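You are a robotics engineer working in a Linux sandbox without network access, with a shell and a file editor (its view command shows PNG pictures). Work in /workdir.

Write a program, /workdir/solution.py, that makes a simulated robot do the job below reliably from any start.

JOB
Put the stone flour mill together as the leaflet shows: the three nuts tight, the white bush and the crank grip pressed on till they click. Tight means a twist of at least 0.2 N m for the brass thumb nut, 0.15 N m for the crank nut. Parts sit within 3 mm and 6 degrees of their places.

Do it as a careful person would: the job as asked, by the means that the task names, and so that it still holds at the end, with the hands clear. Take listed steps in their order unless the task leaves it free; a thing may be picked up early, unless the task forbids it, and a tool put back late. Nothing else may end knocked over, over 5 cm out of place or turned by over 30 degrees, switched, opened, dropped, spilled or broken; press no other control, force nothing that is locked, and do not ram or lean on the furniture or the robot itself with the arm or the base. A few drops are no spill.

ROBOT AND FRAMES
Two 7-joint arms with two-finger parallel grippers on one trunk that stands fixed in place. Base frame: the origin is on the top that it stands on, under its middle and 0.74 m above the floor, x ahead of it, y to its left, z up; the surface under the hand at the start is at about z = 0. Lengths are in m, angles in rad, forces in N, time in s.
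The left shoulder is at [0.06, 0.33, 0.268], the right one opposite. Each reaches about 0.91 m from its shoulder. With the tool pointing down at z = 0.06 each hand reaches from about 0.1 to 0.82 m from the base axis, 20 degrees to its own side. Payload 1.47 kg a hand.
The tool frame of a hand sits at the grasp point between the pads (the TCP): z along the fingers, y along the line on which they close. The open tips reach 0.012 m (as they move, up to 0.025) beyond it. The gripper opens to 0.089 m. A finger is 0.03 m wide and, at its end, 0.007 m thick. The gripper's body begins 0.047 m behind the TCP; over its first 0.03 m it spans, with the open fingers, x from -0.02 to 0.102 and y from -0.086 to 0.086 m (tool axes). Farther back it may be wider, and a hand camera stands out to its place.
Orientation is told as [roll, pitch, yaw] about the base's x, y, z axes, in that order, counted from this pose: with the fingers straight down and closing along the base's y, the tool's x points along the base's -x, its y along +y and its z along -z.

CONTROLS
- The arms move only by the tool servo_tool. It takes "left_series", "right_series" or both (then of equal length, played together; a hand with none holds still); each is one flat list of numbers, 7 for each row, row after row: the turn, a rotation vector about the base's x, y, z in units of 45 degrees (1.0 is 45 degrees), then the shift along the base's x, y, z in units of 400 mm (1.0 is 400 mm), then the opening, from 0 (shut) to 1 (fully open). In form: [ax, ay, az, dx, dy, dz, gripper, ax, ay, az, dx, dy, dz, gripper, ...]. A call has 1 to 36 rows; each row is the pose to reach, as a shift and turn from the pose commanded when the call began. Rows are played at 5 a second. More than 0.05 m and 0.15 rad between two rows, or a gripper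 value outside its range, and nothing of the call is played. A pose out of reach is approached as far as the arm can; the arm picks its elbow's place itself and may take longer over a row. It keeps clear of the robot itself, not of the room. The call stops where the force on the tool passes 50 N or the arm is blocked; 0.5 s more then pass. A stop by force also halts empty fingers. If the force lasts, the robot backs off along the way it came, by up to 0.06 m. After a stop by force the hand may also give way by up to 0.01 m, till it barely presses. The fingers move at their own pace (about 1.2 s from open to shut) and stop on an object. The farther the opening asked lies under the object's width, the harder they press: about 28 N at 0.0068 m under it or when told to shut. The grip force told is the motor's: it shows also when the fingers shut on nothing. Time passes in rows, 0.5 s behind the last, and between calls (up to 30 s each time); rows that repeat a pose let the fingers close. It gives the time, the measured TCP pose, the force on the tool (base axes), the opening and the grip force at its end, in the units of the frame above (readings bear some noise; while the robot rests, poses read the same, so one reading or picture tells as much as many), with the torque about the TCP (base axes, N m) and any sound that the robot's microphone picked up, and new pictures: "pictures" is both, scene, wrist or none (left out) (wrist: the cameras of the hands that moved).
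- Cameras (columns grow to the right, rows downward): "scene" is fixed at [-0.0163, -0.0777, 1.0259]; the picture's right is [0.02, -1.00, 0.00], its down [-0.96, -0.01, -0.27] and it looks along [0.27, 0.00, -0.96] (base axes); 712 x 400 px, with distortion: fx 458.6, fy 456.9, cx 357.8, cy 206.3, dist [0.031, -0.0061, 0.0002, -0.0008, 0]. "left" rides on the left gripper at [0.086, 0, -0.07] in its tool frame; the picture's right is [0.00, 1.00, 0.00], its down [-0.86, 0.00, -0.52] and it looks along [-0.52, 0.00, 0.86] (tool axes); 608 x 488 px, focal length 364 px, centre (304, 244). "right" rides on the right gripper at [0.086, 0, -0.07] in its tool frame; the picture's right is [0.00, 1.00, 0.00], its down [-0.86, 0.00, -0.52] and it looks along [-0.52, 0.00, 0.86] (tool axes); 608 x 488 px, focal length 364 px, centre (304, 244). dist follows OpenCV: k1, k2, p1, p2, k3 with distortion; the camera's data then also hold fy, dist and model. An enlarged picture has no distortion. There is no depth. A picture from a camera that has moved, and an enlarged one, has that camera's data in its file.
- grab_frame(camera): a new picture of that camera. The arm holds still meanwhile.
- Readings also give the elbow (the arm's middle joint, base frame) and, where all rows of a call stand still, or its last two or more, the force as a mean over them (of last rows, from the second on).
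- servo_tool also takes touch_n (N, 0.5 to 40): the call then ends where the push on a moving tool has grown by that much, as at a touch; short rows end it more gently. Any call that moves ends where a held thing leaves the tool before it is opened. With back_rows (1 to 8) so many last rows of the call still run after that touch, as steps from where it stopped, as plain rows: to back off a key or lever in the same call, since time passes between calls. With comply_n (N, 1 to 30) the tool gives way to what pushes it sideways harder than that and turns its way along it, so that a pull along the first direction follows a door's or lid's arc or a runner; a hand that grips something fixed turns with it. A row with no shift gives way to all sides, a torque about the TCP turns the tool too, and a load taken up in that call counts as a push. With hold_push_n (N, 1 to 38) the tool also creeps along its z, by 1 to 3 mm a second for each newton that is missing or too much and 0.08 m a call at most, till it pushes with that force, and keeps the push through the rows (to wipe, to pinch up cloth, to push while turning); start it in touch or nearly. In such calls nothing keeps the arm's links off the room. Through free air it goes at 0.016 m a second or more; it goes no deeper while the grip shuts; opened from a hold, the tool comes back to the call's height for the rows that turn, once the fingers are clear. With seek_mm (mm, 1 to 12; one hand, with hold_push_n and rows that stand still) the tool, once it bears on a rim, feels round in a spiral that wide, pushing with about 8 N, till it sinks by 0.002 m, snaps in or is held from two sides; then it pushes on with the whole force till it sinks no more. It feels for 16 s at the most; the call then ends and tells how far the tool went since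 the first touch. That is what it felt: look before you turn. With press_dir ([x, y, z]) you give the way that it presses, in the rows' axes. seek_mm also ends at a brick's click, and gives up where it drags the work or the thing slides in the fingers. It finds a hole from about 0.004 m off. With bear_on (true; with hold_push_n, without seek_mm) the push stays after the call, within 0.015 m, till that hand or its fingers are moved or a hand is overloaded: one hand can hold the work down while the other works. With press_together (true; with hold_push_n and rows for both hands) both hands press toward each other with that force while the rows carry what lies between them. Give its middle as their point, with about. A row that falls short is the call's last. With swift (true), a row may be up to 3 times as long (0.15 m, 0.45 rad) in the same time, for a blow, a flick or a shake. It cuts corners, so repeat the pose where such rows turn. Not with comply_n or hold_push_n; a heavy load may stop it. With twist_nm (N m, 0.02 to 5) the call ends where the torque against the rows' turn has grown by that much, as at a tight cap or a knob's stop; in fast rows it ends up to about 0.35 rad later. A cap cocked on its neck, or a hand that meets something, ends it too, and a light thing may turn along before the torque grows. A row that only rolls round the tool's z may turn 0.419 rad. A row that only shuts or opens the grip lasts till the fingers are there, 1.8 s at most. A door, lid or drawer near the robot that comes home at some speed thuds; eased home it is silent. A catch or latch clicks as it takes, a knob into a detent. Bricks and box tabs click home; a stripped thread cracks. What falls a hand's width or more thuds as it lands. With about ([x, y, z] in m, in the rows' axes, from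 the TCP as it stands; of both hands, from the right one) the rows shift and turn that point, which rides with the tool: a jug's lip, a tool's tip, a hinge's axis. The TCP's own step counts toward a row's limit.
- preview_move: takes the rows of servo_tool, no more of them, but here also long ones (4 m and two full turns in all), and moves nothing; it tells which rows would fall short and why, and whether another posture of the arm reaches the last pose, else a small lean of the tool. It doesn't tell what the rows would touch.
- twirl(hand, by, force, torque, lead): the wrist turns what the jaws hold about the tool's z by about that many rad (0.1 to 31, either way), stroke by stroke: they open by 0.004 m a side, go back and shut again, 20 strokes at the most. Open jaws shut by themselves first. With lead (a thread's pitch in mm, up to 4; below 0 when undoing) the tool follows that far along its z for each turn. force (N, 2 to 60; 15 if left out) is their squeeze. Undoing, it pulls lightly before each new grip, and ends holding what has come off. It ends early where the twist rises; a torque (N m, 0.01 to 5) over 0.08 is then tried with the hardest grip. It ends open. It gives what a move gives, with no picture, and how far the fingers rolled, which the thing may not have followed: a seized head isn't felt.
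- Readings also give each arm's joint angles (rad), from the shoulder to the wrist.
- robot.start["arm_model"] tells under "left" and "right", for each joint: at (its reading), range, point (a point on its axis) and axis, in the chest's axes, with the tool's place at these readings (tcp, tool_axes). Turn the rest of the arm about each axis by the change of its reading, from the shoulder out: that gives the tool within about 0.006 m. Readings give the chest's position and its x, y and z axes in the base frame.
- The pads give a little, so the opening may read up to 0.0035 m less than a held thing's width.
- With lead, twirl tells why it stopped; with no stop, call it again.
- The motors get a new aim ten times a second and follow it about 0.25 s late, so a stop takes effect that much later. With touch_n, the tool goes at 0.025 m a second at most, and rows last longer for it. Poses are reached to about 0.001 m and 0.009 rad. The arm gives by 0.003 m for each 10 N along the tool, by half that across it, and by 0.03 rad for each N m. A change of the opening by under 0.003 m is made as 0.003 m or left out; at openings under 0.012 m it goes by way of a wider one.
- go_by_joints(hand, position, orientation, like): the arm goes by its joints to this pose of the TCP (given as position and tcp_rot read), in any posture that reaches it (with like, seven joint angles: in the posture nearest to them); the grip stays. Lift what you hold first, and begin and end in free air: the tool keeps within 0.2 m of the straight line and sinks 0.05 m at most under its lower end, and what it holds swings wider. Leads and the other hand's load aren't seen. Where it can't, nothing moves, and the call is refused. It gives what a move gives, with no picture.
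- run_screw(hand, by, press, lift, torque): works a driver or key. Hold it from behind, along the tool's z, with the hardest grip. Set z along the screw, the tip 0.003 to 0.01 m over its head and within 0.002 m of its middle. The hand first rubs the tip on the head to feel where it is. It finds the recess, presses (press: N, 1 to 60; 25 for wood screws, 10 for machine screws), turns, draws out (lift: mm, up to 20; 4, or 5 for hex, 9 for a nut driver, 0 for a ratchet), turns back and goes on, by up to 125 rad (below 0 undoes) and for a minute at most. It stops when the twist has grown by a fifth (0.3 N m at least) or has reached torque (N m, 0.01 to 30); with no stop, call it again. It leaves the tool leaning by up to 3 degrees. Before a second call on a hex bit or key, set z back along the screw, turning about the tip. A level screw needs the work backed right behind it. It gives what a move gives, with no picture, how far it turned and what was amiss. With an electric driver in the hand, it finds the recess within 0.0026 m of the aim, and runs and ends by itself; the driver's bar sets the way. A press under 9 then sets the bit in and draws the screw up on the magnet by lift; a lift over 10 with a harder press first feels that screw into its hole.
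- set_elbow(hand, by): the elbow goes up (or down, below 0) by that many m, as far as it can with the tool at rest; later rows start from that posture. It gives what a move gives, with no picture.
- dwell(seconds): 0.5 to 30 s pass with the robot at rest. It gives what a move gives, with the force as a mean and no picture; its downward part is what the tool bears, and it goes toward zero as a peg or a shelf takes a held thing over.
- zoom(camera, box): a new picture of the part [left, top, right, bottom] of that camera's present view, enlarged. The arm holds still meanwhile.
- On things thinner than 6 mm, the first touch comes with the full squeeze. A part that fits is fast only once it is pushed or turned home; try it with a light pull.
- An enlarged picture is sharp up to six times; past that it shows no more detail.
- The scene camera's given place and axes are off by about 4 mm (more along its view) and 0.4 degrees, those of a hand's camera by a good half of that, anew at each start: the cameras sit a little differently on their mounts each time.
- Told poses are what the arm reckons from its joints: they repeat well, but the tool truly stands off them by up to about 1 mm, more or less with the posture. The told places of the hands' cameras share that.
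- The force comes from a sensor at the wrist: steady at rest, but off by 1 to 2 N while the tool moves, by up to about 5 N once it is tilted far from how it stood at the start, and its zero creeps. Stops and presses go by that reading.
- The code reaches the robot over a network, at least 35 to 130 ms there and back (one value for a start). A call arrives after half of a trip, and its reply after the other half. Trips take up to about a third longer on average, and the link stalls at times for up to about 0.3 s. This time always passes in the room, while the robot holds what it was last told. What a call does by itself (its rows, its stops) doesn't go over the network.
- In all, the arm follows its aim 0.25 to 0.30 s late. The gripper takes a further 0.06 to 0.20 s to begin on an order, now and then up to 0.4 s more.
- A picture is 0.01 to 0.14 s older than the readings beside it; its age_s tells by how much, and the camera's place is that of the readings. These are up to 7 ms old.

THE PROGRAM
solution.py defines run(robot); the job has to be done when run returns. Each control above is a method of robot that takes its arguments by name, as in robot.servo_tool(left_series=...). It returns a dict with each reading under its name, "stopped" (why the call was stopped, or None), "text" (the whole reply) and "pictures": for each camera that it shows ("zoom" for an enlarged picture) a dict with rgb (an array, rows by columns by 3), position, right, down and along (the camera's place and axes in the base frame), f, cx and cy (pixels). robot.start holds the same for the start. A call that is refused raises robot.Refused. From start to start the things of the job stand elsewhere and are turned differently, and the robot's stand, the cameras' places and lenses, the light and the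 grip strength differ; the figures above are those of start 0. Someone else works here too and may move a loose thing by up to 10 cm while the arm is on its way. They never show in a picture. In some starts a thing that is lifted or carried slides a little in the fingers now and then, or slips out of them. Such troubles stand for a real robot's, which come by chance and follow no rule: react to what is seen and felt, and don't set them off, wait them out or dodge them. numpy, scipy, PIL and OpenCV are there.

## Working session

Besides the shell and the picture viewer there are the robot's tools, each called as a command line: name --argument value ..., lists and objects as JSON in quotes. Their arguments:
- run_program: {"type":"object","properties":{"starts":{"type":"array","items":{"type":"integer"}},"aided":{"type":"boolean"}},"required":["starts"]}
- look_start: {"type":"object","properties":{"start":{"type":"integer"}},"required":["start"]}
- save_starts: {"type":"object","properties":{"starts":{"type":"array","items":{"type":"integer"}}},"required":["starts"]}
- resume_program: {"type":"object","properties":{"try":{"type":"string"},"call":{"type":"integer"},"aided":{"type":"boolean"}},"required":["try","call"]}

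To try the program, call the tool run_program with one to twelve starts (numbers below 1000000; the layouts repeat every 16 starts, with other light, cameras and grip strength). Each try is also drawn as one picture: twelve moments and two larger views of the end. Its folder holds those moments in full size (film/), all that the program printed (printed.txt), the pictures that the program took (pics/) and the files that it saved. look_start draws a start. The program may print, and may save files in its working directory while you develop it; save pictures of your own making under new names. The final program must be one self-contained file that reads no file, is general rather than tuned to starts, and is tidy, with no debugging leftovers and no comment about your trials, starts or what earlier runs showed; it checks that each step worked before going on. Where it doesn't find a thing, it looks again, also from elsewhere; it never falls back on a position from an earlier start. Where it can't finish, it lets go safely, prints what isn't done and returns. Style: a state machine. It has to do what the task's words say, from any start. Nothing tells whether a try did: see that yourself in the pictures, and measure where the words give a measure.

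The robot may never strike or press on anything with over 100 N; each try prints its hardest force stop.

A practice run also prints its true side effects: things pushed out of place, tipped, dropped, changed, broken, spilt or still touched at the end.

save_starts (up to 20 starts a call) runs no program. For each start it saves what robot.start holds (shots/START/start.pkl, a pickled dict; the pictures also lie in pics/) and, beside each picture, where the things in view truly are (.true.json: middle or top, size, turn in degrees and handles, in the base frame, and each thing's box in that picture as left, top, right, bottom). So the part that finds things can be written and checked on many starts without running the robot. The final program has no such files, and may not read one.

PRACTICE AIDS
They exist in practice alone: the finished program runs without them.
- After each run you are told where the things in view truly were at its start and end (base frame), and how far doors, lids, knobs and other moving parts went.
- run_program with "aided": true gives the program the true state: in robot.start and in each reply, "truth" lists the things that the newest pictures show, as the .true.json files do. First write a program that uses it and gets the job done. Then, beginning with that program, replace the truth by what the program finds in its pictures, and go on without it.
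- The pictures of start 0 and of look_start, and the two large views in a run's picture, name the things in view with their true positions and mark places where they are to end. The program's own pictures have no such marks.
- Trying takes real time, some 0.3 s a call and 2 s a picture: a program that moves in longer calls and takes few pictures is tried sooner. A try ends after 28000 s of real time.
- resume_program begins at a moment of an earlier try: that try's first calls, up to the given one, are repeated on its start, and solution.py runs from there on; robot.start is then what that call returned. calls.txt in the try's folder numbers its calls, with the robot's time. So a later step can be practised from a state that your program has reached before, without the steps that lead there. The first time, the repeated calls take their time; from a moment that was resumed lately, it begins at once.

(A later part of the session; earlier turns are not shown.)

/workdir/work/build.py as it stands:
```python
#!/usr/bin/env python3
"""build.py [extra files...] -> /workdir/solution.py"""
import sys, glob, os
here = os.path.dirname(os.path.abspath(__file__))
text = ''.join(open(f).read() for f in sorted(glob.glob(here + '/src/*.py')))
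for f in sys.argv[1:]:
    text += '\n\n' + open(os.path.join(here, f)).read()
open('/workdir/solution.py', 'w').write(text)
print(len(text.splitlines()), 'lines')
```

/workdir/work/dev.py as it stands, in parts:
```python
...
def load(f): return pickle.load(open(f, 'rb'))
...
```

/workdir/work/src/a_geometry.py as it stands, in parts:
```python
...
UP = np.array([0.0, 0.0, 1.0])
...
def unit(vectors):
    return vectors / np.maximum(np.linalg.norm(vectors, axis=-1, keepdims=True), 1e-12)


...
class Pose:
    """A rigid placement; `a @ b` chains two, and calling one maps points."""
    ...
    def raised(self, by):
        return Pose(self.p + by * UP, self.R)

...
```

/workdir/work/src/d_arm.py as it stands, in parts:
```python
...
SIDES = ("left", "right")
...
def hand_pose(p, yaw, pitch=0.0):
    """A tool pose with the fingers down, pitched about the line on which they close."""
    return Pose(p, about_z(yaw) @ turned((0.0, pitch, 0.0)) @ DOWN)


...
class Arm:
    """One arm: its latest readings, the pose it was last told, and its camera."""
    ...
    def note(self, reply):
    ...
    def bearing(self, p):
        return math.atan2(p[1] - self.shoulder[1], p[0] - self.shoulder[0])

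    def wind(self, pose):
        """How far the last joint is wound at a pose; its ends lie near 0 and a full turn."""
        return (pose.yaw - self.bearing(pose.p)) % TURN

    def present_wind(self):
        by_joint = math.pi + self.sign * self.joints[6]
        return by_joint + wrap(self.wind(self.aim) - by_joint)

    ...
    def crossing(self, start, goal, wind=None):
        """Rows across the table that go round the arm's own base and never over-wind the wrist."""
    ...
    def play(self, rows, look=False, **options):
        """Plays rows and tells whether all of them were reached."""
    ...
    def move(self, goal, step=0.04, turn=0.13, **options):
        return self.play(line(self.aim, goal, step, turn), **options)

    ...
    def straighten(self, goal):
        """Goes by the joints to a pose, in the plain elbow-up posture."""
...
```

run_program --starts '[8,9,10,11,12,13,14,15]' --aided true

```text
start 8: the program ran to its end; ended at 73 s after 50 calls; force stops 0; side effects: none; picture: runs/011_start8/film.png
truly, at the start (base frame, m): mill base middle [0.366, 0.172, 0.06], turned -89.0 degrees; flour drawer middle [0.145, -0.162, 0.017], turned -114.0 degrees; cork pad middle [0.249, 0.068, 0.004], turned -82.0 degrees; bed stone middle [0.143, 0.237, 0.008], turned -118.0 degrees; stone spring middle [0.2, 0.217, 0.008], turned 132.0 degrees; runner stone middle [0.259, 0.166, 0.01], turned 95.0 degrees; stone casing middle [0.171, 0.457, 0.026], turned -124.0 degrees; mill pillar middle [0.413, 0.031, 0.027], turned 16.0 degrees; mill pillar middle [0.47, -0.032, 0.027], turned 89.0 degrees; mill bridge middle [0.328, 0.408, 0.004], turned 160.0 degrees; grain hopper middle [0.117, -0.002, 0.028], turned 116.0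 degrees; hopper lid middle [0.483, 0.131, 0.007], turned 83.0 degrees; drive shaft middle [0.5, 0.225, 0.062], turned -105.0 degrees; mill crank middle [0.298, -0.056, 0.013], turned 161.0 degrees; crank washer middle [0.442, 0.461, 0.003], turned -50.0 degrees; brass thumb nut middle [0.335, 0.004, 0.009], turned 142.0 degrees
truly, at the end (base frame, m): flour drawer middle [0.145, -0.162, 0.017], turned -114.0 degrees; stone casing middle [0.171, 0.457, 0.026], turned -124.0 degrees; mill bridge middle [0.328, 0.408, 0.004], turned 160.0 degrees; hopper lid middle [0.483, 0.131, 0.007], turned 83.0 degrees; mill crank middle [0.298, -0.056, 0.013], turned 161.0 degrees; crank washer middle [0.442, 0.461, 0.003], turned -50.0 degrees; crank nut middle [0.446, 0.416, 0.009], turned 99.0 degrees; warmer pane middle [0.254, -0.57, 0.054], turned -90.0 degrees; corner post middle [0.237, -0.46, 0.073], turned -90.0 degrees; warmer pane middle [0.3, -0.57, 0.054], turned -90.0 degrees; corner post middle [0.287, -0.46, 0.073], turned -90.0 degrees; warmer pane middle [0.345, -0.57, 0.054], turned -90.0 degrees; warmer pane middle [0.389, -0.57, 0.054], turned -90.0 degrees; docker frame middle [0.333, 0.736, 0.088], turned -90.0 degrees; pane holder middle [0.322, -0.57, 0.012], turned -90.0 degrees; wheel spacer middle [0.248, 0.6, 0.005], turned -83.0 degrees

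start 9: the program ran to its end; ended at 70 s after 48 calls; force stops 0; side effects: none; picture: runs/011_start9/film.png
truly, at the start (base frame, m): mill base middle [0.284, 0.123, 0.06], turned -85.0 degrees; flour drawer middle [0.15, -0.087, 0.017], turned 150.0 degrees; cork pad middle [0.271, -0.038, 0.004], turned -85.0 degrees; bed stone middle [0.373, 0.294, 0.008], turned -40.0 degrees; stone spring middle [0.194, 0.134, 0.008], turned 142.0 degrees; runner stone middle [0.483, 0.313, 0.01], turned -174.0 degrees; stone casing middle [0.247, 0.359, 0.026], turned 128.0 degrees; mill pillar middle [0.518, -0.094, 0.027], turned 150.0 degrees; mill pillar middle [0.089, 0.087, 0.027], turned 124.0 degrees; mill bridge middle [0.612, 0.293, 0.004], turned 146.0 degrees; grain hopper middle [0.388, 0.153, 0.028], turned -163.0 degrees; hopper lid middle [0.47, 0.033, 0.007], turned 12.0 degrees; drive shaft middle [0.499, 0.138, 0.062], turned -56.0 degrees; mill crank middle [0.453, -0.069, 0.013], turned 107.0 degrees; crank washer middle [0.133, 0.175, 0.003], turned -59.0 degrees; brass thumb nut middle [0.34, -0.153, 0.009], turned 130.0 degrees
truly, at the end (base frame, m): mill base middle [0.284, 0.123, 0.06], turned -85.0 degrees; cork pad middle [0.271, -0.038, 0.004], turned -85.0 degrees; stone casing middle [0.247, 0.359, 0.026], turned 128.0 degrees; mill pillar middle [0.089, 0.087, 0.027], turned 124.0 degrees; grain hopper middle [0.388, 0.153, 0.028], turned -163.0 degrees; hopper lid middle [0.47, 0.033, 0.007], turned 12.0 degrees; mill crank middle [0.453, -0.069, 0.013], turned 107.0 degrees; brass thumb nut middle [0.34, -0.153, 0.009], turned 130.0 degrees; shaft bush middle [0.368, -0.1, 0.008], turned 41.0 degrees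; crank grip middle [0.401, 0.418, 0.012], turned -21.0 degrees; warmer pane middle [0.254, -0.57, 0.054], turned -90.0 degrees; corner post middle [0.237, -0.46, 0.073], turned -90.0 degrees; warmer pane middle [0.3, -0.57, 0.054], turned -90.0 degrees; corner post middle [0.287, -0.46, 0.073], turned -90.0 degrees; warmer pane middle [0.345, -0.57, 0.054], turned -90.0 degrees; warmer pane middle [0.389, -0.57, 0.054], turned -90.0 degrees

start 10: the program ran to its end; ended at 72 s after 50 calls; force stops 0; side effects: none; picture: runs/011_start10/film.png
truly, at the start (base frame, m): mill base middle [0.339, 0.039, 0.06], turned 153.0 degrees; flour drawer middle [0.273, -0.085, 0.017], turned -90.0 degrees; cork pad middle [0.482, 0.234, 0.004], turned 94.0 degrees; bed stone middle [0.215, 0.185, 0.008], turned 15.0 degrees; stone spring middle [0.215, 0.013, 0.008], turned 167.0 degrees; runner stone middle [0.455, -0.097, 0.01], turned -6.0 degrees; stone casing middle [0.211, 0.306, 0.026], turned -99.0 degrees; mill pillar middle [0.289, 0.178, 0.027], turned 103.0 degrees; mill pillar middle [0.292, -0.172, 0.027], turned 179.0 degrees; mill bridge middle [0.656, 0.267, 0.004], turned 117.0 degrees; hopper lid middle [0.388, -0.22, 0.007], turned 40.0 degrees; drive shaft middle [0.498, 0.099, 0.062], turned -83.0 degrees; mill crank middle [0.411, -0.322, 0.013], turned 45.0 degrees; crank washer middle [0.37, 0.311, 0.003], turned 136.0 degrees; brass thumb nut middle [0.462, -0.156, 0.009], turned -28.0 degrees; shaft bush middle [0.296, -0.294, 0.008], turned 160.0 degrees
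truly, at the end (base frame, m): mill base middle [0.339, 0.039, 0.06], turned 153.0 degrees; flour drawer middle [0.273, -0.085, 0.017], turned -90.0 degrees; cork pad middle [0.482, 0.234, 0.004], turned 94.0 degrees; mill pillar middle [0.292, -0.172, 0.027], turned 179.0 degrees; mill bridge middle [0.656, 0.267, 0.004], turned 117.0 degrees; hopper lid middle [0.388, -0.22, 0.007], turned 40.0 degrees; crank washer middle [0.37, 0.311, 0.003], turned 136.0 degrees; corner post middle [0.237, -0.56, 0.073], turned -90.0 degrees; corner post middle [0.287, -0.56, 0.073], turned -90.0 degrees; docker frame middle [0.333, 0.636, 0.088], turned -90.0 degrees; corner post middle [0.337, -0.56, 0.073], turned -90.0 degrees; corner post middle [0.387, -0.56, 0.073], turned -90.0 degrees; warmer pane middle [0.254, -0.67, 0.054], turned -90.0 degrees; warmer pane middle [0.3, -0.67, 0.054], turned -90.0 degrees; warmer pane middle [0.345, -0.67, 0.054], turned -90.0 degrees; post holder middle [0.312, -0.56, 0.013], turned -90.0 degrees
short None
short None
short None
short None
short None

start 11: the program ran to its end; ended at 69 s after 50 calls; force stops 0; side effects: none; picture: runs/011_start11/film.png
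truly, at the start (base frame, m): mill base middle [0.084, -0.158, 0.06], turned -153.0 degrees; flour drawer middle [0.242, -0.098, 0.017], turned -81.0 degrees; cork pad middle [0.382, -0.035, 0.004], turned -75.0 degrees; bed stone middle [0.615, 0.354, 0.008], turned 162.0 degrees; stone spring middle [0.315, 0.414, 0.008], turned 125.0 degrees; runner stone middle [0.165, 0.257, 0.01], turned -152.0 degrees; stone casing middle [0.296, 0.195, 0.026], turned 91.0 degrees; mill pillar middle [0.473, -0.046, 0.027], turned 66.0 degrees; mill pillar middle [0.217, -0.294, 0.027], turned 147.0 degrees; mill bridge middle [0.467, 0.262, 0.004], turned -86.0 degrees; grain hopper middle [0.259, 0.106, 0.028], turned 78.0 degrees; hopper lid middle [0.304, -0.231, 0.007], turned -179.0 degrees; drive shaft middle [0.471, 0.017, 0.062], turned -123.0 degrees; mill crank middle [0.462, -0.135, 0.013], turned -45.0 degrees; crank washer middle [0.451, 0.108, 0.003], turned 37.0 degrees; brass thumb nut middle [0.387, -0.262, 0.009], turned -69.0 degrees
truly, at the end (base frame, m): mill base middle [0.067, -0.15, 0.06], turned -146.0 degrees; flour drawer middle [0.242, -0.098, 0.017], turned -81.0 degrees; cork pad middle [0.382, -0.035, 0.004], turned -75.0 degrees; bed stone middle [0.615, 0.354, 0.008], turned 162.0 degrees; stone spring middle [0.315, 0.414, 0.008], turned 125.0 degrees; runner stone middle [0.165, 0.257, 0.01], turned -152.0 degrees; stone casing middle [0.296, 0.195, 0.026], turned 91.0 degrees; mill pillar middle [0.473, -0.046, 0.027], turned 66.0 degrees; mill pillar middle [0.217, -0.294, 0.027], turned 147.0 degrees; mill bridge middle [0.467, 0.262, 0.004], turned -86.0 degrees; grain hopper middle [0.259, 0.106, 0.028], turned 78.0 degrees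; hopper lid middle [0.304, -0.231, 0.007], turned -179.0 degrees; drive shaft middle [0.471, 0.017, 0.062], turned -123.0 degrees; mill crank middle [0.462, -0.135, 0.013], turned -45.0 degrees; crank washer middle [0.451, 0.108, 0.003], turned 37.0 degrees; brass thumb nut middle [0.387, -0.262, 0.009], turned -69.0 degrees
short stopped in row 3 (right hand): the arm was blocked (upper arm on something outside); the commanded pose is now the measured one
short stopped in row 2 (right hand): the arm was blocked (upper arm on something outside); the commanded pose is now the measured one
short stopped in row 2 (right hand): the arm was blocked (upper arm on something outside); the commanded pose is now the measured one
short stopped in row 3 (right hand): the arm was blocked (upper arm on something outside); the commanded pose is now the measured one
short stopped in row 9 (right hand): the arm was blocked (upper arm on something outside); the commanded pose is now the measured one
short stopped in row 2 (right hand): the arm was blocked (upper arm on something outside); the commanded pose is now the measured one
short stopped in row 3 (right hand): the arm was blocked (upper arm on something outside); the commanded pose is now the measured one
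short stopped in row 3 (right hand): the arm was blocked (upper arm on something outside); the commanded pose is now the measured one

start 12: the program ran to its end; ended at 72 s after 50 calls; force stops 0; side effects: none; picture: runs/011_start12/film.png
truly, at the start (base frame, m): mill base middle [0.324, -0.069, 0.06], turned -97.0 degrees; flour drawer middle [0.291, -0.469, 0.017], turned 58.0 degrees; cork pad middle [0.179, 0.013, 0.004], turned 72.0 degrees; bed stone middle [0.359, 0.292, 0.008], turned -123.0 degrees; stone spring middle [0.508, 0.127, 0.008], turned 38.0 degrees; runner stone middle [0.67, 0.087, 0.01], turned -133.0 degrees; stone casing middle [0.498, 0.304, 0.026], turned -87.0 degrees; mill pillar middle [0.159, -0.144, 0.027], turned -12.0 degrees; mill pillar middle [0.245, -0.195, 0.027], turned -156.0 degrees; mill bridge middle [0.551, 0.034, 0.004], turned 97.0 degrees; grain hopper middle [0.456, -0.123, 0.028], turned 179.0 degrees; hopper lid middle [0.433, -0.417, 0.007], turned 157.0 degrees; drive shaft middle [0.469, -0.012, 0.062], turned -83.0 degrees; mill crank middle [0.414, -0.254, 0.013], turned -78.0 degrees; crank washer middle [0.307, 0.107, 0.003], turned -93.0 degrees; brass thumb nut middle [0.14, -0.095, 0.009], turned 145.0 degrees
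truly, at the end (base frame, m): mill base middle [0.324, -0.069, 0.06], turned -97.0 degrees; flour drawer middle [0.291, -0.469, 0.017], turned 58.0 degrees; cork pad middle [0.179, 0.013, 0.004], turned 72.0 degrees; bed stone middle [0.359, 0.292, 0.008], turned -123.0 degrees; stone spring middle [0.508, 0.127, 0.008], turned 38.0 degrees; runner stone middle [0.67, 0.087, 0.01], turned -133.0 degrees; stone casing middle [0.498, 0.304, 0.026], turned -87.0 degrees; mill pillar middle [0.159, -0.144, 0.027], turned -12.0 degrees; mill pillar middle [0.245, -0.195, 0.027], turned -156.0 degrees; mill bridge middle [0.551, 0.034, 0.004], turned 97.0 degrees; grain hopper middle [0.456, -0.123, 0.028], turned 179.0 degrees; hopper lid middle [0.433, -0.417, 0.007], turned 157.0 degrees; drive shaft middle [0.469, -0.012, 0.062], turned -83.0 degrees; mill crank middle [0.414, -0.254, 0.013], turned -78.0 degrees; crank washer middle [0.307, 0.107, 0.003], turned -93.0 degrees; brass thumb nut middle [0.14, -0.095, 0.009], turned 145.0 degrees

start 13: the program ran to its end; ended at 71 s after 49 calls; force stops 0; side effects: none; picture: runs/011_start13/film.png
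truly, at the start (base frame, m): mill base middle [0.297, 0.095, 0.06], turned -88.0 degrees; flour drawer middle [0.097, -0.114, 0.017], turned -5.0 degrees; bed stone middle [0.27, 0.33, 0.008], turned -149.0 degrees; stone spring middle [0.268, 0.2, 0.008], turned 53.0 degrees; runner stone middle [0.263, 0.433, 0.01], turned -168.0 degrees; stone casing middle [0.36, 0.241, 0.026], turned -47.0 degrees; mill pillar middle [0.131, -0.012, 0.027], turned -167.0 degrees; mill pillar middle [0.33, -0.136, 0.027], turned -87.0 degrees; mill bridge middle [0.524, 0.182, 0.004], turned -109.0 degrees; grain hopper middle [0.325, -0.05, 0.028], turned 31.0 degrees; hopper lid middle [0.192, 0.081, 0.007], turned -37.0 degrees; drive shaft middle [0.422, 0.153, 0.062], turned -81.0 degrees; mill crank middle [0.359, -0.23, 0.013], turned 104.0 degrees; crank washer middle [0.477, 0.291, 0.003], turned -90.0 degrees; brass thumb nut middle [0.413, -0.064, 0.009], turned 98.0 degrees; brass thumb nut middle [0.116, 0.044, 0.009], turned 18.0 degrees
truly, at the end (base frame, m): mill base middle [0.297, 0.095, 0.06], turned -88.0 degrees; flour drawer middle [0.097, -0.114, 0.017], turned -5.0 degrees; bed stone middle [0.27, 0.33, 0.008], turned -149.0 degrees; stone spring middle [0.268, 0.2, 0.008], turned 53.0 degrees; runner stone middle [0.263, 0.433, 0.01], turned -168.0 degrees; stone casing middle [0.36, 0.241, 0.026], turned -47.0 degrees; mill pillar middle [0.131, -0.012, 0.027], turned -167.0 degrees; mill pillar middle [0.33, -0.136, 0.027], turned -87.0 degrees; mill bridge middle [0.524, 0.182, 0.004], turned -109.0 degrees; grain hopper middle [0.325, -0.05, 0.028], turned 31.0 degrees; hopper lid middle [0.192, 0.081, 0.007], turned -37.0 degrees; drive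 shaft middle [0.422, 0.153, 0.062], turned -81.0 degrees; mill crank middle [0.359, -0.23, 0.013], turned 104.0 degrees; crank washer middle [0.477, 0.291, 0.003], turned -90.0 degrees; brass thumb nut middle [0.413, -0.064, 0.009], turned 98.0 degrees; brass thumb nut middle [0.116, 0.044, 0.009], turned 18.0 degrees

start 14: the program ran to its end; ended at 65 s after 49 calls; force stops 0; side effects: none; picture: runs/011_start14/film.png
truly, at the start (base frame, m): mill base middle [0.35, -0.088, 0.06], turned -96.0 degrees; flour drawer middle [0.406, -0.312, 0.017], turned 83.0 degrees; cork pad middle [0.312, 0.153, 0.004], turned -38.0 degrees; stone spring middle [0.416, 0.108, 0.008], turned 147.0 degrees; runner stone middle [0.348, 0.262, 0.01], turned -165.0 degrees; stone casing middle [0.46, 0.299, 0.026], turned -32.0 degrees; mill pillar middle [0.17, -0.031, 0.027], turned 77.0 degrees; mill pillar middle [0.369, -0.229, 0.027], turned 133.0 degrees; mill bridge middle [0.575, 0.064, 0.004], turned -159.0 degrees; grain hopper middle [0.209, -0.106, 0.028], turned 28.0 degrees; hopper lid middle [0.337, -0.462, 0.007], turned 39.0 degrees; drive shaft middle [0.457, -0.01, 0.062], turned -106.0 degrees; mill crank middle [0.156, -0.398, 0.013], turned -105.0 degrees; crank washer middle [0.377, 0.088, 0.003], turned 59.0 degrees; brass thumb nut middle [0.302, -0.374, 0.009], turned 86.0 degrees; shaft bush middle [0.447, -0.117, 0.008], turned -33.0 degrees
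truly, at the end (base frame, m): mill base middle [0.35, -0.088, 0.06], turned -96.0 degrees; flour drawer middle [0.406, -0.312, 0.017], turned 83.0 degrees; cork pad middle [0.312, 0.153, 0.004], turned -38.0 degrees; stone spring middle [0.416, 0.108, 0.008], turned 147.0 degrees; runner stone middle [0.348, 0.262, 0.01], turned -165.0 degrees; stone casing middle [0.46, 0.299, 0.026], turned -32.0 degrees; mill pillar middle [0.17, -0.031, 0.027], turned 77.0 degrees; mill pillar middle [0.369, -0.229, 0.027], turned 133.0 degrees; mill bridge middle [0.575, 0.064, 0.004], turned -159.0 degrees; grain hopper middle [0.209, -0.106, 0.028], turned 28.0 degrees; hopper lid middle [0.337, -0.462, 0.007], turned 39.0 degrees; drive shaft middle [0.457, -0.01, 0.062], turned -106.0 degrees; mill crank middle [0.156, -0.398, 0.013], turned -105.0 degrees; crank washer middle [0.377, 0.088, 0.003], turned 59.0 degrees; brass thumb nut middle [0.302, -0.374, 0.009], turned 86.0 degrees; shaft bush middle [0.447, -0.117, 0.008], turned -33.0 degrees
short None
short None
short None
short None
short None
short None
short None
short None

start 15: the program ran to its end; ended at 74 s after 48 calls; force stops 0; side effects: none; picture: runs/011_start15/film.png
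truly, at the start (base frame, m): mill base middle [0.197, -0.001, 0.06], turned 178.0 degrees; flour drawer middle [0.4, -0.277, 0.017], turned -79.0 degrees; cork pad middle [0.415, 0.288, 0.004], turned 142.0 degrees; bed stone middle [0.325, 0.262, 0.008], turned -49.0 degrees; runner stone middle [0.33, 0.389, 0.01], turned -117.0 degrees; stone casing middle [0.212, 0.135, 0.026], turned 19.0 degrees; mill pillar middle [0.268, -0.095, 0.027], turned -137.0 degrees; mill pillar middle [0.295, -0.327, 0.027], turned -63.0 degrees; mill bridge middle [0.607, 0.215, 0.004], turned 8.0 degrees; grain hopper middle [0.338, -0.133, 0.028], turned 119.0 degrees; hopper lid middle [0.098, -0.163, 0.007], turned 139.0 degrees; drive shaft middle [0.404, -0.045, 0.062], turned -84.0 degrees; mill crank middle [0.423, 0.093, 0.013], turned 139.0 degrees; crank washer middle [0.294, 0.099, 0.003], turned -86.0 degrees; brass thumb nut middle [0.479, -0.101, 0.009], turned -168.0 degrees; brass thumb nut middle [0.321, -0.001, 0.009], turned -56.0 degrees
truly, at the end (base frame, m): mill base middle [0.197, -0.001, 0.06], turned 178.0 degrees; flour drawer middle [0.4, -0.277, 0.017], turned -79.0 degrees; cork pad middle [0.415, 0.288, 0.004], turned 142.0 degrees; bed stone middle [0.325, 0.262, 0.008], turned -49.0 degrees; runner stone middle [0.33, 0.389, 0.01], turned -117.0 degrees; stone casing middle [0.212, 0.135, 0.026], turned 19.0 degrees; mill pillar middle [0.268, -0.095, 0.027], turned -137.0 degrees; mill pillar middle [0.295, -0.327, 0.027], turned -63.0 degrees; mill bridge middle [0.607, 0.215, 0.004], turned 8.0 degrees; grain hopper middle [0.338, -0.133, 0.028], turned 119.0 degrees; hopper lid middle [0.098, -0.163, 0.007], turned 139.0 degrees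; drive shaft middle [0.404, -0.045, 0.062], turned -84.0 degrees; mill crank middle [0.423, 0.093, 0.013], turned 139.0 degrees; crank washer middle [0.294, 0.099, 0.003], turned -86.0 degrees; brass thumb nut middle [0.479, -0.101, 0.009], turned -168.0 degrees; brass thumb nut middle [0.321, -0.001, 0.009], turned -56.0 degrees
short None
short None
short None
short None
short None
```

View /workdir/runs/011_start11/film.png

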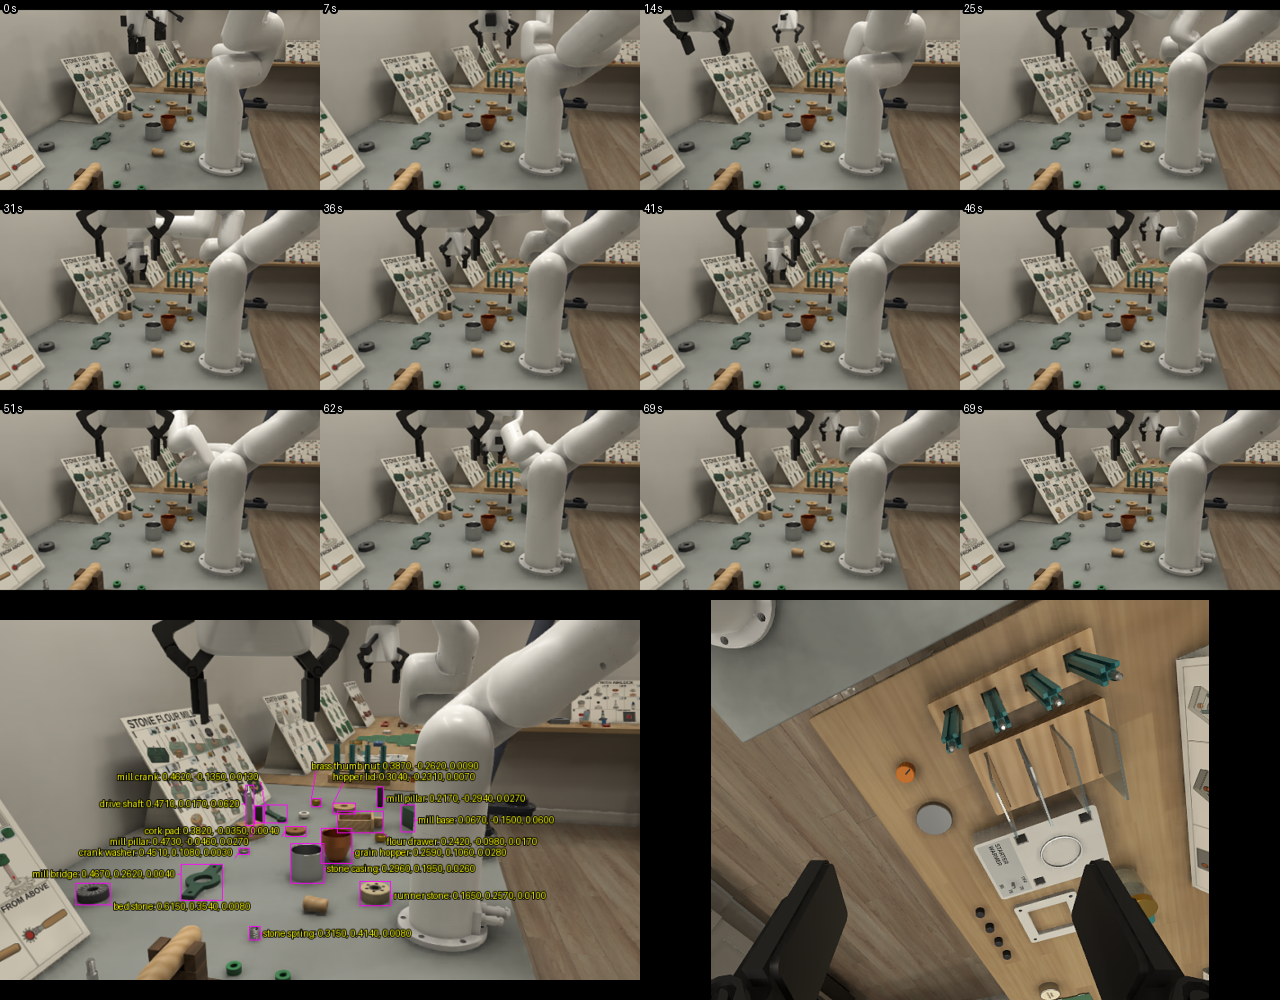

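```bash
cd /workdir/work; cat > t3.py <<'E'
from dev import *
for s in (10,11,14,15):
    print(s)
    for p in load(f'/workdir/runs/011_start{s}/multi.pkl'):
        t=Pose(*p['tool']); print(p['name'],p['side'],t.p,round(t.yaw,2),(t.p-p['truth']['centre'])[:2]*1000, round(math.pi-t.lean,3))
E
python3 t3.py; ls ../runs/011_start14/pics | head -40
```

```text
10
drive shaft left [0.498 0.099 0.22 ] 0.32 [0.1 0.1] 0.004
drive shaft left [0.498 0.099 0.151] 0.32 [ 0.4 -0.3] 0.003
drive shaft left [0.498 0.099 0.15 ] 1.89 [-0.1 -0.2] 0.004
drive shaft left [0.498 0.099 0.22 ] 1.88 [0.  0.4] 0.003
drive shaft left [0.498 0.098 0.22 ] -2.83 [-0.4 -0.6] 0.004
drive shaft left [0.498 0.1   0.151] -2.83 [0.4 0.7] 0.003
drive shaft left [0.498 0.099 0.15 ] -1.27 [0.1 0.2] 0.004
drive shaft left [0.498 0.099 0.22 ] -1.27 [-0.1 -0.3] 0.002
hopper lid right [ 0.387 -0.22   0.155] 1.13 [-0.7 -0.3] 0.004
hopper lid right [ 0.388 -0.22   0.14 ] 1.13 [-0.1  0.1] 0.002
hopper lid right [ 0.388 -0.22   0.128] 1.48 [-0.3  0.3] 0.002
hopper lid right [ 0.388 -0.221  0.155] 2.69 [ 0.3 -0.7] 0.003
hopper lid right [ 0.388 -0.221  0.155] -2.01 [-0.2 -0.6] 0.004
hopper lid right [ 0.388 -0.221  0.13 ] -2.02 [ 0.2 -0.7] 0.004
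hopper lid right [ 0.388 -0.22   0.126] -1.89 [-0.2 -0.3] 0.004
hopper lid right [ 0.388 -0.22   0.15 ] -0.71 [0.1 0.1] 0.006
11
mill crank right [ 0.462 -0.136  0.22 ] 1.25 [ 0.2 -0.5] 0.003
mill crank right [ 0.463 -0.136  0.15 ] 1.25 [ 0.7 -0.5] 0.003
mill crank right [ 0.462 -0.135  0.15 ] 2.83 [0.3 0. ] 0.004
mill crank right [ 0.462 -0.134  0.219] 2.82 [0.3 0.7] 0.004
mill crank right [ 0.462 -0.134  0.219] -1.89 [0.  1.1] 0.005
mill crank right [ 0.462 -0.135  0.151] -1.89 [-0.4  0.2] 0.002
mill crank right [ 0.462 -0.135  0.15 ] -0.33 [-0.3  0.3] 0.005
mill crank right [ 0.463 -0.135  0.22 ] -0.33 [ 0.5 -0.1] 0.003
hopper lid right [ 0.306 -0.233  0.263] 1.18 [ 1.6 -2.3] 0.014
hopper lid right [ 0.306 -0.235  0.259] 1.18 [ 1.9 -3.7] 0.029
hopper lid right [ 0.306 -0.235  0.258] 1.2 [ 2.2 -4.2] 0.033
hopper lid right [ 0.307 -0.235  0.252] 1.3 [ 2.7 -4.4] 0.038
hopper lid right [ 0.306 -0.232  0.226] 2.2 [ 2.  -1.2] 0.041
hopper lid right [ 0.301 -0.226  0.235] 2.24 [-3.1  5.4] 0.051
hopper lid right [ 0.301 -0.225  0.23 ] 2.44 [-3.3  6.1] 0.06
hopper lid right [ 0.297 -0.218  0.24 ] 2.55 [-7.2 13. ] 0.072
14
mill base right [ 0.35  -0.088  0.298] 1.5 [-0.1  0.3] 0.004
mill base right [ 0.35  -0.088  0.298] 1.5 [0.  0.2] 0.004
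mill base right [ 0.35  -0.088  0.298] 1.5 [0.  0.2] 0.004
mill base right [ 0.35  -0.088  0.298] 1.5 [0.  0.2] 0.004
mill base right [ 0.35  -0.088  0.298] 1.5 [0.  0.2] 0.004
mill base right [ 0.35  -0.088  0.298] 1.5 [0.  0.2] 0.004
mill base right [ 0.35  -0.088  0.298] 1.5 [0.  0.2] 0.004
mill base right [ 0.35  -0.088  0.298] 1.5 [0.  0.2] 0.004
hopper lid right [ 0.337 -0.462  0.154] 0.36 [0.3 0.3] 0.003
hopper lid right [ 0.337 -0.462  0.085] 0.36 [-0.4  0. ] 0.003
hopper lid right [ 0.337 -0.462  0.085] 1.93 [ 0.1 -0.3] 0.005
hopper lid right [ 0.337 -0.462  0.155] 1.93 [-0.4 -0.3] 0.002
hopper lid right [ 0.337 -0.462  0.155] -2.79 [ 0.  -0.4] 0.003
hopper lid right [ 0.338 -0.463  0.085] -2.79 [ 0.6 -0.6] 0.005
hopper lid right [ 0.337 -0.462  0.085] -1.22 [-0.1 -0.1] 0.003
hopper lid right [ 0.338 -0.462  0.156] -1.22 [0.5 0. ] 0.005
15
drive shaft right [ 0.404 -0.045  0.22 ] 1.49 [-0.2 -0.1] 0.003
drive shaft right [ 0.404 -0.045  0.182] 1.49 [-0.2  0.2] 0.003
drive shaft right [ 0.404 -0.045  0.18 ] 1.6 [0.1 0.1] 0.003
drive shaft right [ 0.404 -0.045  0.22 ] 3.06 [-0.2 -0.2] 0.005
drive shaft right [ 0.404 -0.045  0.22 ] -1.65 [-0.1 -0.2] 0.002
drive shaft right [ 0.404 -0.045  0.208] -1.65 [ 0.1 -0.1] 0.006
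drive shaft right [ 0.404 -0.045  0.207] -1.62 [ 0.  -0.3] 0.006
drive shaft right [ 0.403 -0.045  0.218] -0.28 [-0.7  0.1] 0.002
hopper lid right [ 0.098 -0.163  0.155] 2.15 [ 0.4 -0.1] 0.002
hopper lid right [ 0.098 -0.163  0.085] 2.14 [-0.2  0.2] 0.005
hopper lid right [ 0.099 -0.163  0.085] -2.57 [0.6 0.2] 0.008
hopper lid right [ 0.098 -0.163  0.155] -2.57 [-0.3  0. ] 0.005
hopper lid right [ 0.098 -0.163  0.155] -0.99 [-0.1  0.4] 0.004
hopper lid right [ 0.098 -0.163  0.085] -1.0 [-0.4  0.1] 0.003
hopper lid right [ 0.098 -0.163  0.085] 0.56 [0.1 0. ] 0.004
hopper lid right [ 0.098 -0.163  0.154] 0.56 [0.2 0.4] 0.006
000_left.json
000_left.png
000_right.json
000_right.png
000_scene.json
000_scene.png
005_left.json
005_left.png
006_right.json
006_right.png
007_left.json
007_left.png
007_right.json
007_right.png
008_left.json
008_left.png
008_right.json
008_right.png
009_left.json
009_left.png
009_right.json
009_right.png
011_left.json
011_left.png
011_right.json
011_right.png
017_zoom.json
017_zoom.png
019_zoom.json
019_zoom.png
021_zoom.json
021_zoom.png
023_zoom.json
023_zoom.png
025_zoom.json
025_zoom.png
028_zoom.json
028_zoom.png
030_zoom.json
030_zoom.png
```

```bash
cd /workdir/work; sed -n 9,20p ../runs/011_start14/calls.txt; cat > exp8.py <<'E'
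np.set_printoptions(precision=2, suppress=True, linewidth=170)
def swivel(a):
    w = a.tool((0, 0, -0.247)) - a.shoulder
    e = np.array(a.reply[a.side + '_elbow']) - a.shoulder
    n = unit(np.cross(w, UP)); return e @ n
def say(a, tag):
    print(tag, a.reply['t'], a.tool.p, round(a.wind(a.tool), 2), 'q', a.joints, 'el', np.array(a.reply[a.side + '_elbow']), 'sw %.2f' % swivel(a), a.reply['stopped'] or '', [l for l in a.reply['text'].split('\n') if 'short' in l])
def run(robot):
    L, R = arms = [Arm(robot, side) for side in SIDES]
    say(L, 'L'); say(R, 'R')
    R.move(R.aim.raised(-0.07)); say(R, 'down')
    R.note(robot.set_elbow(hand='right', by=0.3)); say(R, 'elbow')
    print(R.reply['text'][:300])
    R.move(R.aim.raised(-0.07)); say(R, 'down')
    def P(x, y, z, w): return hand_pose((x, y, z), R.bearing((x, y)) + w)
    pts = [P(0.2, -0.58, 0.3, 3), P(0.35, 0.1, 0.25, 1.0), P(0.12, -0.1, 0.2, 5.3), P(0.6, -0.1, 0.3, 3), P(0.2, 0.25, 0.25, 2)]
    for p in pts:
        R.play(R.crossing(R.aim, p, R.present_wind())); say(R, 'servo')
        R.note(robot.set_elbow(hand='right', by=0.3)); say(R, '   elbow')
    for p in pts:
        R.straighten(p); say(R, 'joints')
    print(R.reply['text'][:300])
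E
python3 build.py exp8.py
```

```text
9 16.0 s servo_tool
10 19.2 s servo_tool
11 24.3 s servo_tool
12 25.2 s servo_tool
13 25.3 s zoom
14 26.1 s servo_tool
15 26.2 s zoom
16 27.1 s servo_tool
17 27.2 s zoom
18 28.1 s servo_tool
19 28.2 s zoom
20 29.0 s servo_tool
675 lines
```

resume_program --try "011_start14" --call 14

```text
start 14: the program ran to its end; ended at 82 s after 20 calls; force stops 0; side effects: none; picture: runs/012_start14/film.png
truly, at the start (base frame, m): mill base middle [0.35, -0.088, 0.06], turned -96.0 degrees; flour drawer middle [0.406, -0.312, 0.017], turned 83.0 degrees; cork pad middle [0.312, 0.153, 0.004], turned -38.0 degrees; stone spring middle [0.416, 0.108, 0.008], turned 147.0 degrees; runner stone middle [0.348, 0.262, 0.01], turned -165.0 degrees; stone casing middle [0.46, 0.299, 0.026], turned -32.0 degrees; mill pillar middle [0.17, -0.031, 0.027], turned 77.0 degrees; mill pillar middle [0.369, -0.229, 0.027], turned 133.0 degrees; mill bridge middle [0.575, 0.064, 0.004], turned -159.0 degrees; grain hopper middle [0.209, -0.106, 0.028], turned 28.0 degrees; hopper lid middle [0.337, -0.462, 0.007], turned 39.0 degrees; drive shaft middle [0.457, -0.01, 0.062], turned -106.0 degrees; mill crank middle [0.156, -0.398, 0.013], turned -105.0 degrees; crank washer middle [0.377, 0.088, 0.003], turned 59.0 degrees; brass thumb nut middle [0.302, -0.374, 0.009], turned 86.0 degrees; shaft bush middle [0.447, -0.117, 0.008], turned -33.0 degrees
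truly, at the end (base frame, m): mill base middle [0.35, -0.088, 0.06], turned -96.0 degrees; flour drawer middle [0.406, -0.312, 0.017], turned 83.0 degrees; cork pad middle [0.312, 0.153, 0.004], turned -38.0 degrees; bed stone middle [0.067, 0.086, 0.008], turned 146.0 degrees; stone spring middle [0.416, 0.108, 0.008], turned 147.0 degrees; runner stone middle [0.348, 0.262, 0.01], turned -165.0 degrees; stone casing middle [0.46, 0.299, 0.026], turned -32.0 degrees; mill pillar middle [0.17, -0.031, 0.027], turned 77.0 degrees; mill pillar middle [0.369, -0.229, 0.027], turned 133.0 degrees; mill bridge middle [0.575, 0.064, 0.004], turned -159.0 degrees; grain hopper middle [0.209, -0.106, 0.028], turned 28.0 degrees; hopper lid middle [0.337, -0.462, 0.007], turned 39.0 degrees; drive shaft middle [0.457, -0.01, 0.062], turned -106.0 degrees; mill crank middle [0.156, -0.398, 0.013], turned -105.0 degrees; crank washer middle [0.377, 0.088, 0.003], turned 59.0 degrees; brass thumb nut middle [0.302, -0.374, 0.009], turned 86.0 degrees
0, -0.3]
left_moment: [0.01, 0.01, -0.01]
left_gripper_width: 0.0888
left_gripper_force: 0.0
left_joint angles: [0.072, -0.845, -0.59, 2.288, -0.428, 1.602, -1.504]
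left_elbow: [-0.127, 0.3729, 
down 28.8 [ 0.35 -0.09  0.3 ] 0.8 q [-1.31 -1.57  0.79  2.05  1.15  2.24  1.28] el [ 0.02 -0.04  0.31] sw -0.25  ["right hand out of reach, approached as far as the arm can: row 1 (row 1: the arm would meet the robot's body; short by 0.035 m and 0.0 rad)"]
servo 33.1 [ 0.2  -0.58  0.3 ] 2.99 q [-1.91 -0.85  0.58  2.39  0.42  1.51 -0.32] el [ 0.15 -0.16  0.49] sw -0.16  []
   elbow 34.6 [ 0.2  -0.58  0.3 ] 2.99 q [-1.24 -0.67  0.14  2.41  0.08  1.4   0.07] el [ 0.02 -0.19  0.53] sw -0.03  []
servo 38.9 [0.35 0.1  0.25] 0.99 q [-1.02 -0.92  1.47  1.72  0.9   1.57  1.54] el [-0.02 -0.11  0.45] sw -0.19  []
   elbow 40.6 [0.35 0.1  0.25] 1.0 q [-1.42 -0.21  2.32  1.79  0.17  1.21  2.02] el [ 0.08 -0.23  0.55] sw -0.04  []
servo 50.0 [ 0.12 -0.1   0.2 ] 5.3 q [-0.89  1.19  2.41  2.75 -0.67  1.49 -1.48] el [ 0.25 -0.51  0.41] sw 0.23  []
   elbow 51.4 [ 0.12 -0.1   0.2 ] 5.3 q [-1.5   0.89  2.86  2.79 -0.23  1.22 -1.93] el [ 0.09 -0.52  0.49] sw 0.08  []
servo 57.8 [ 0.6 -0.1  0.3] 2.99 q [-2.16 -0.51  2.33  1.3   0.36  1.48 -0.06] el [ 0.19 -0.21  0.51] sw -0.06  []
   elbow 59.0 [ 0.6 -0.1  0.3] 3.0 q [-2.3  -0.45  2.54  1.31  0.25  1.45  0.  ] el [ 0.19 -0.23  0.51] sw -0.04  []
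servo 62.2 [0.2  0.25 0.25] 1.99 q [-1.39 -0.49  2.57  1.4   0.27  1.33  0.99] el [ 0.06 -0.15  0.51] sw -0.05  []
   elbow 63.4 [0.2  0.25 0.25] 2.0 q [-1.6  -0.44  2.87  1.41  0.12  1.31  1.07] el [ 0.08 -0.16  0.51] sw -0.02  []
joints 67.5 [ 0.2  -0.58  0.3 ] 3.0 q [-1.03 -0.67 -0.02  2.42 -0.01  1.4   0.15] el [-0.01 -0.21  0.53] sw 0.01  []
joints 70.8 [0.35 0.1  0.25] 1.0 q [ 0.93  0.15  0.06  1.8  -0.01  1.2   2.15] el [ 0.12 -0.25  0.55] sw 0.00  []
joints 76.4 [ 0.12 -0.1   0.2 ] 5.3 q [ 1.32 -0.85  0.    2.8  -0.    1.19 -2.16] el [ 0.01 -0.51  0.5 ] sw -0.00  []
joints 79.8 [ 0.6 -0.1  0.3] 3.0 q [ 0.4   0.39  0.    1.32 -0.    1.43  0.14] el [ 0.21 -0.27  0.52] sw 0.00  []
joints 82.0 [0.2  0.25 0.25] 2.0 q [ 1.31  0.44  0.03  1.4  -0.01  1.31  1.15] el [ 0.1  -0.16  0.51] sw 0.00  []
t: 82.0
left_position: [0.2496, 0.5502, 0.3297]
left_tcp_rot: [0.0, 0.0, 1.999]
left_wrist_force: [-0.1, 0.0, -0.2]
left_moment: [0.0, -0.03, -0.02]
left_gripper_width: 0.0888
left_gripper_force: 0.1
left_joint angles: [0.07, -0.845, -0.59, 2.288, -0.429, 1.602, -1.506]
left_elbow: [-0.128, 0.3719,
```

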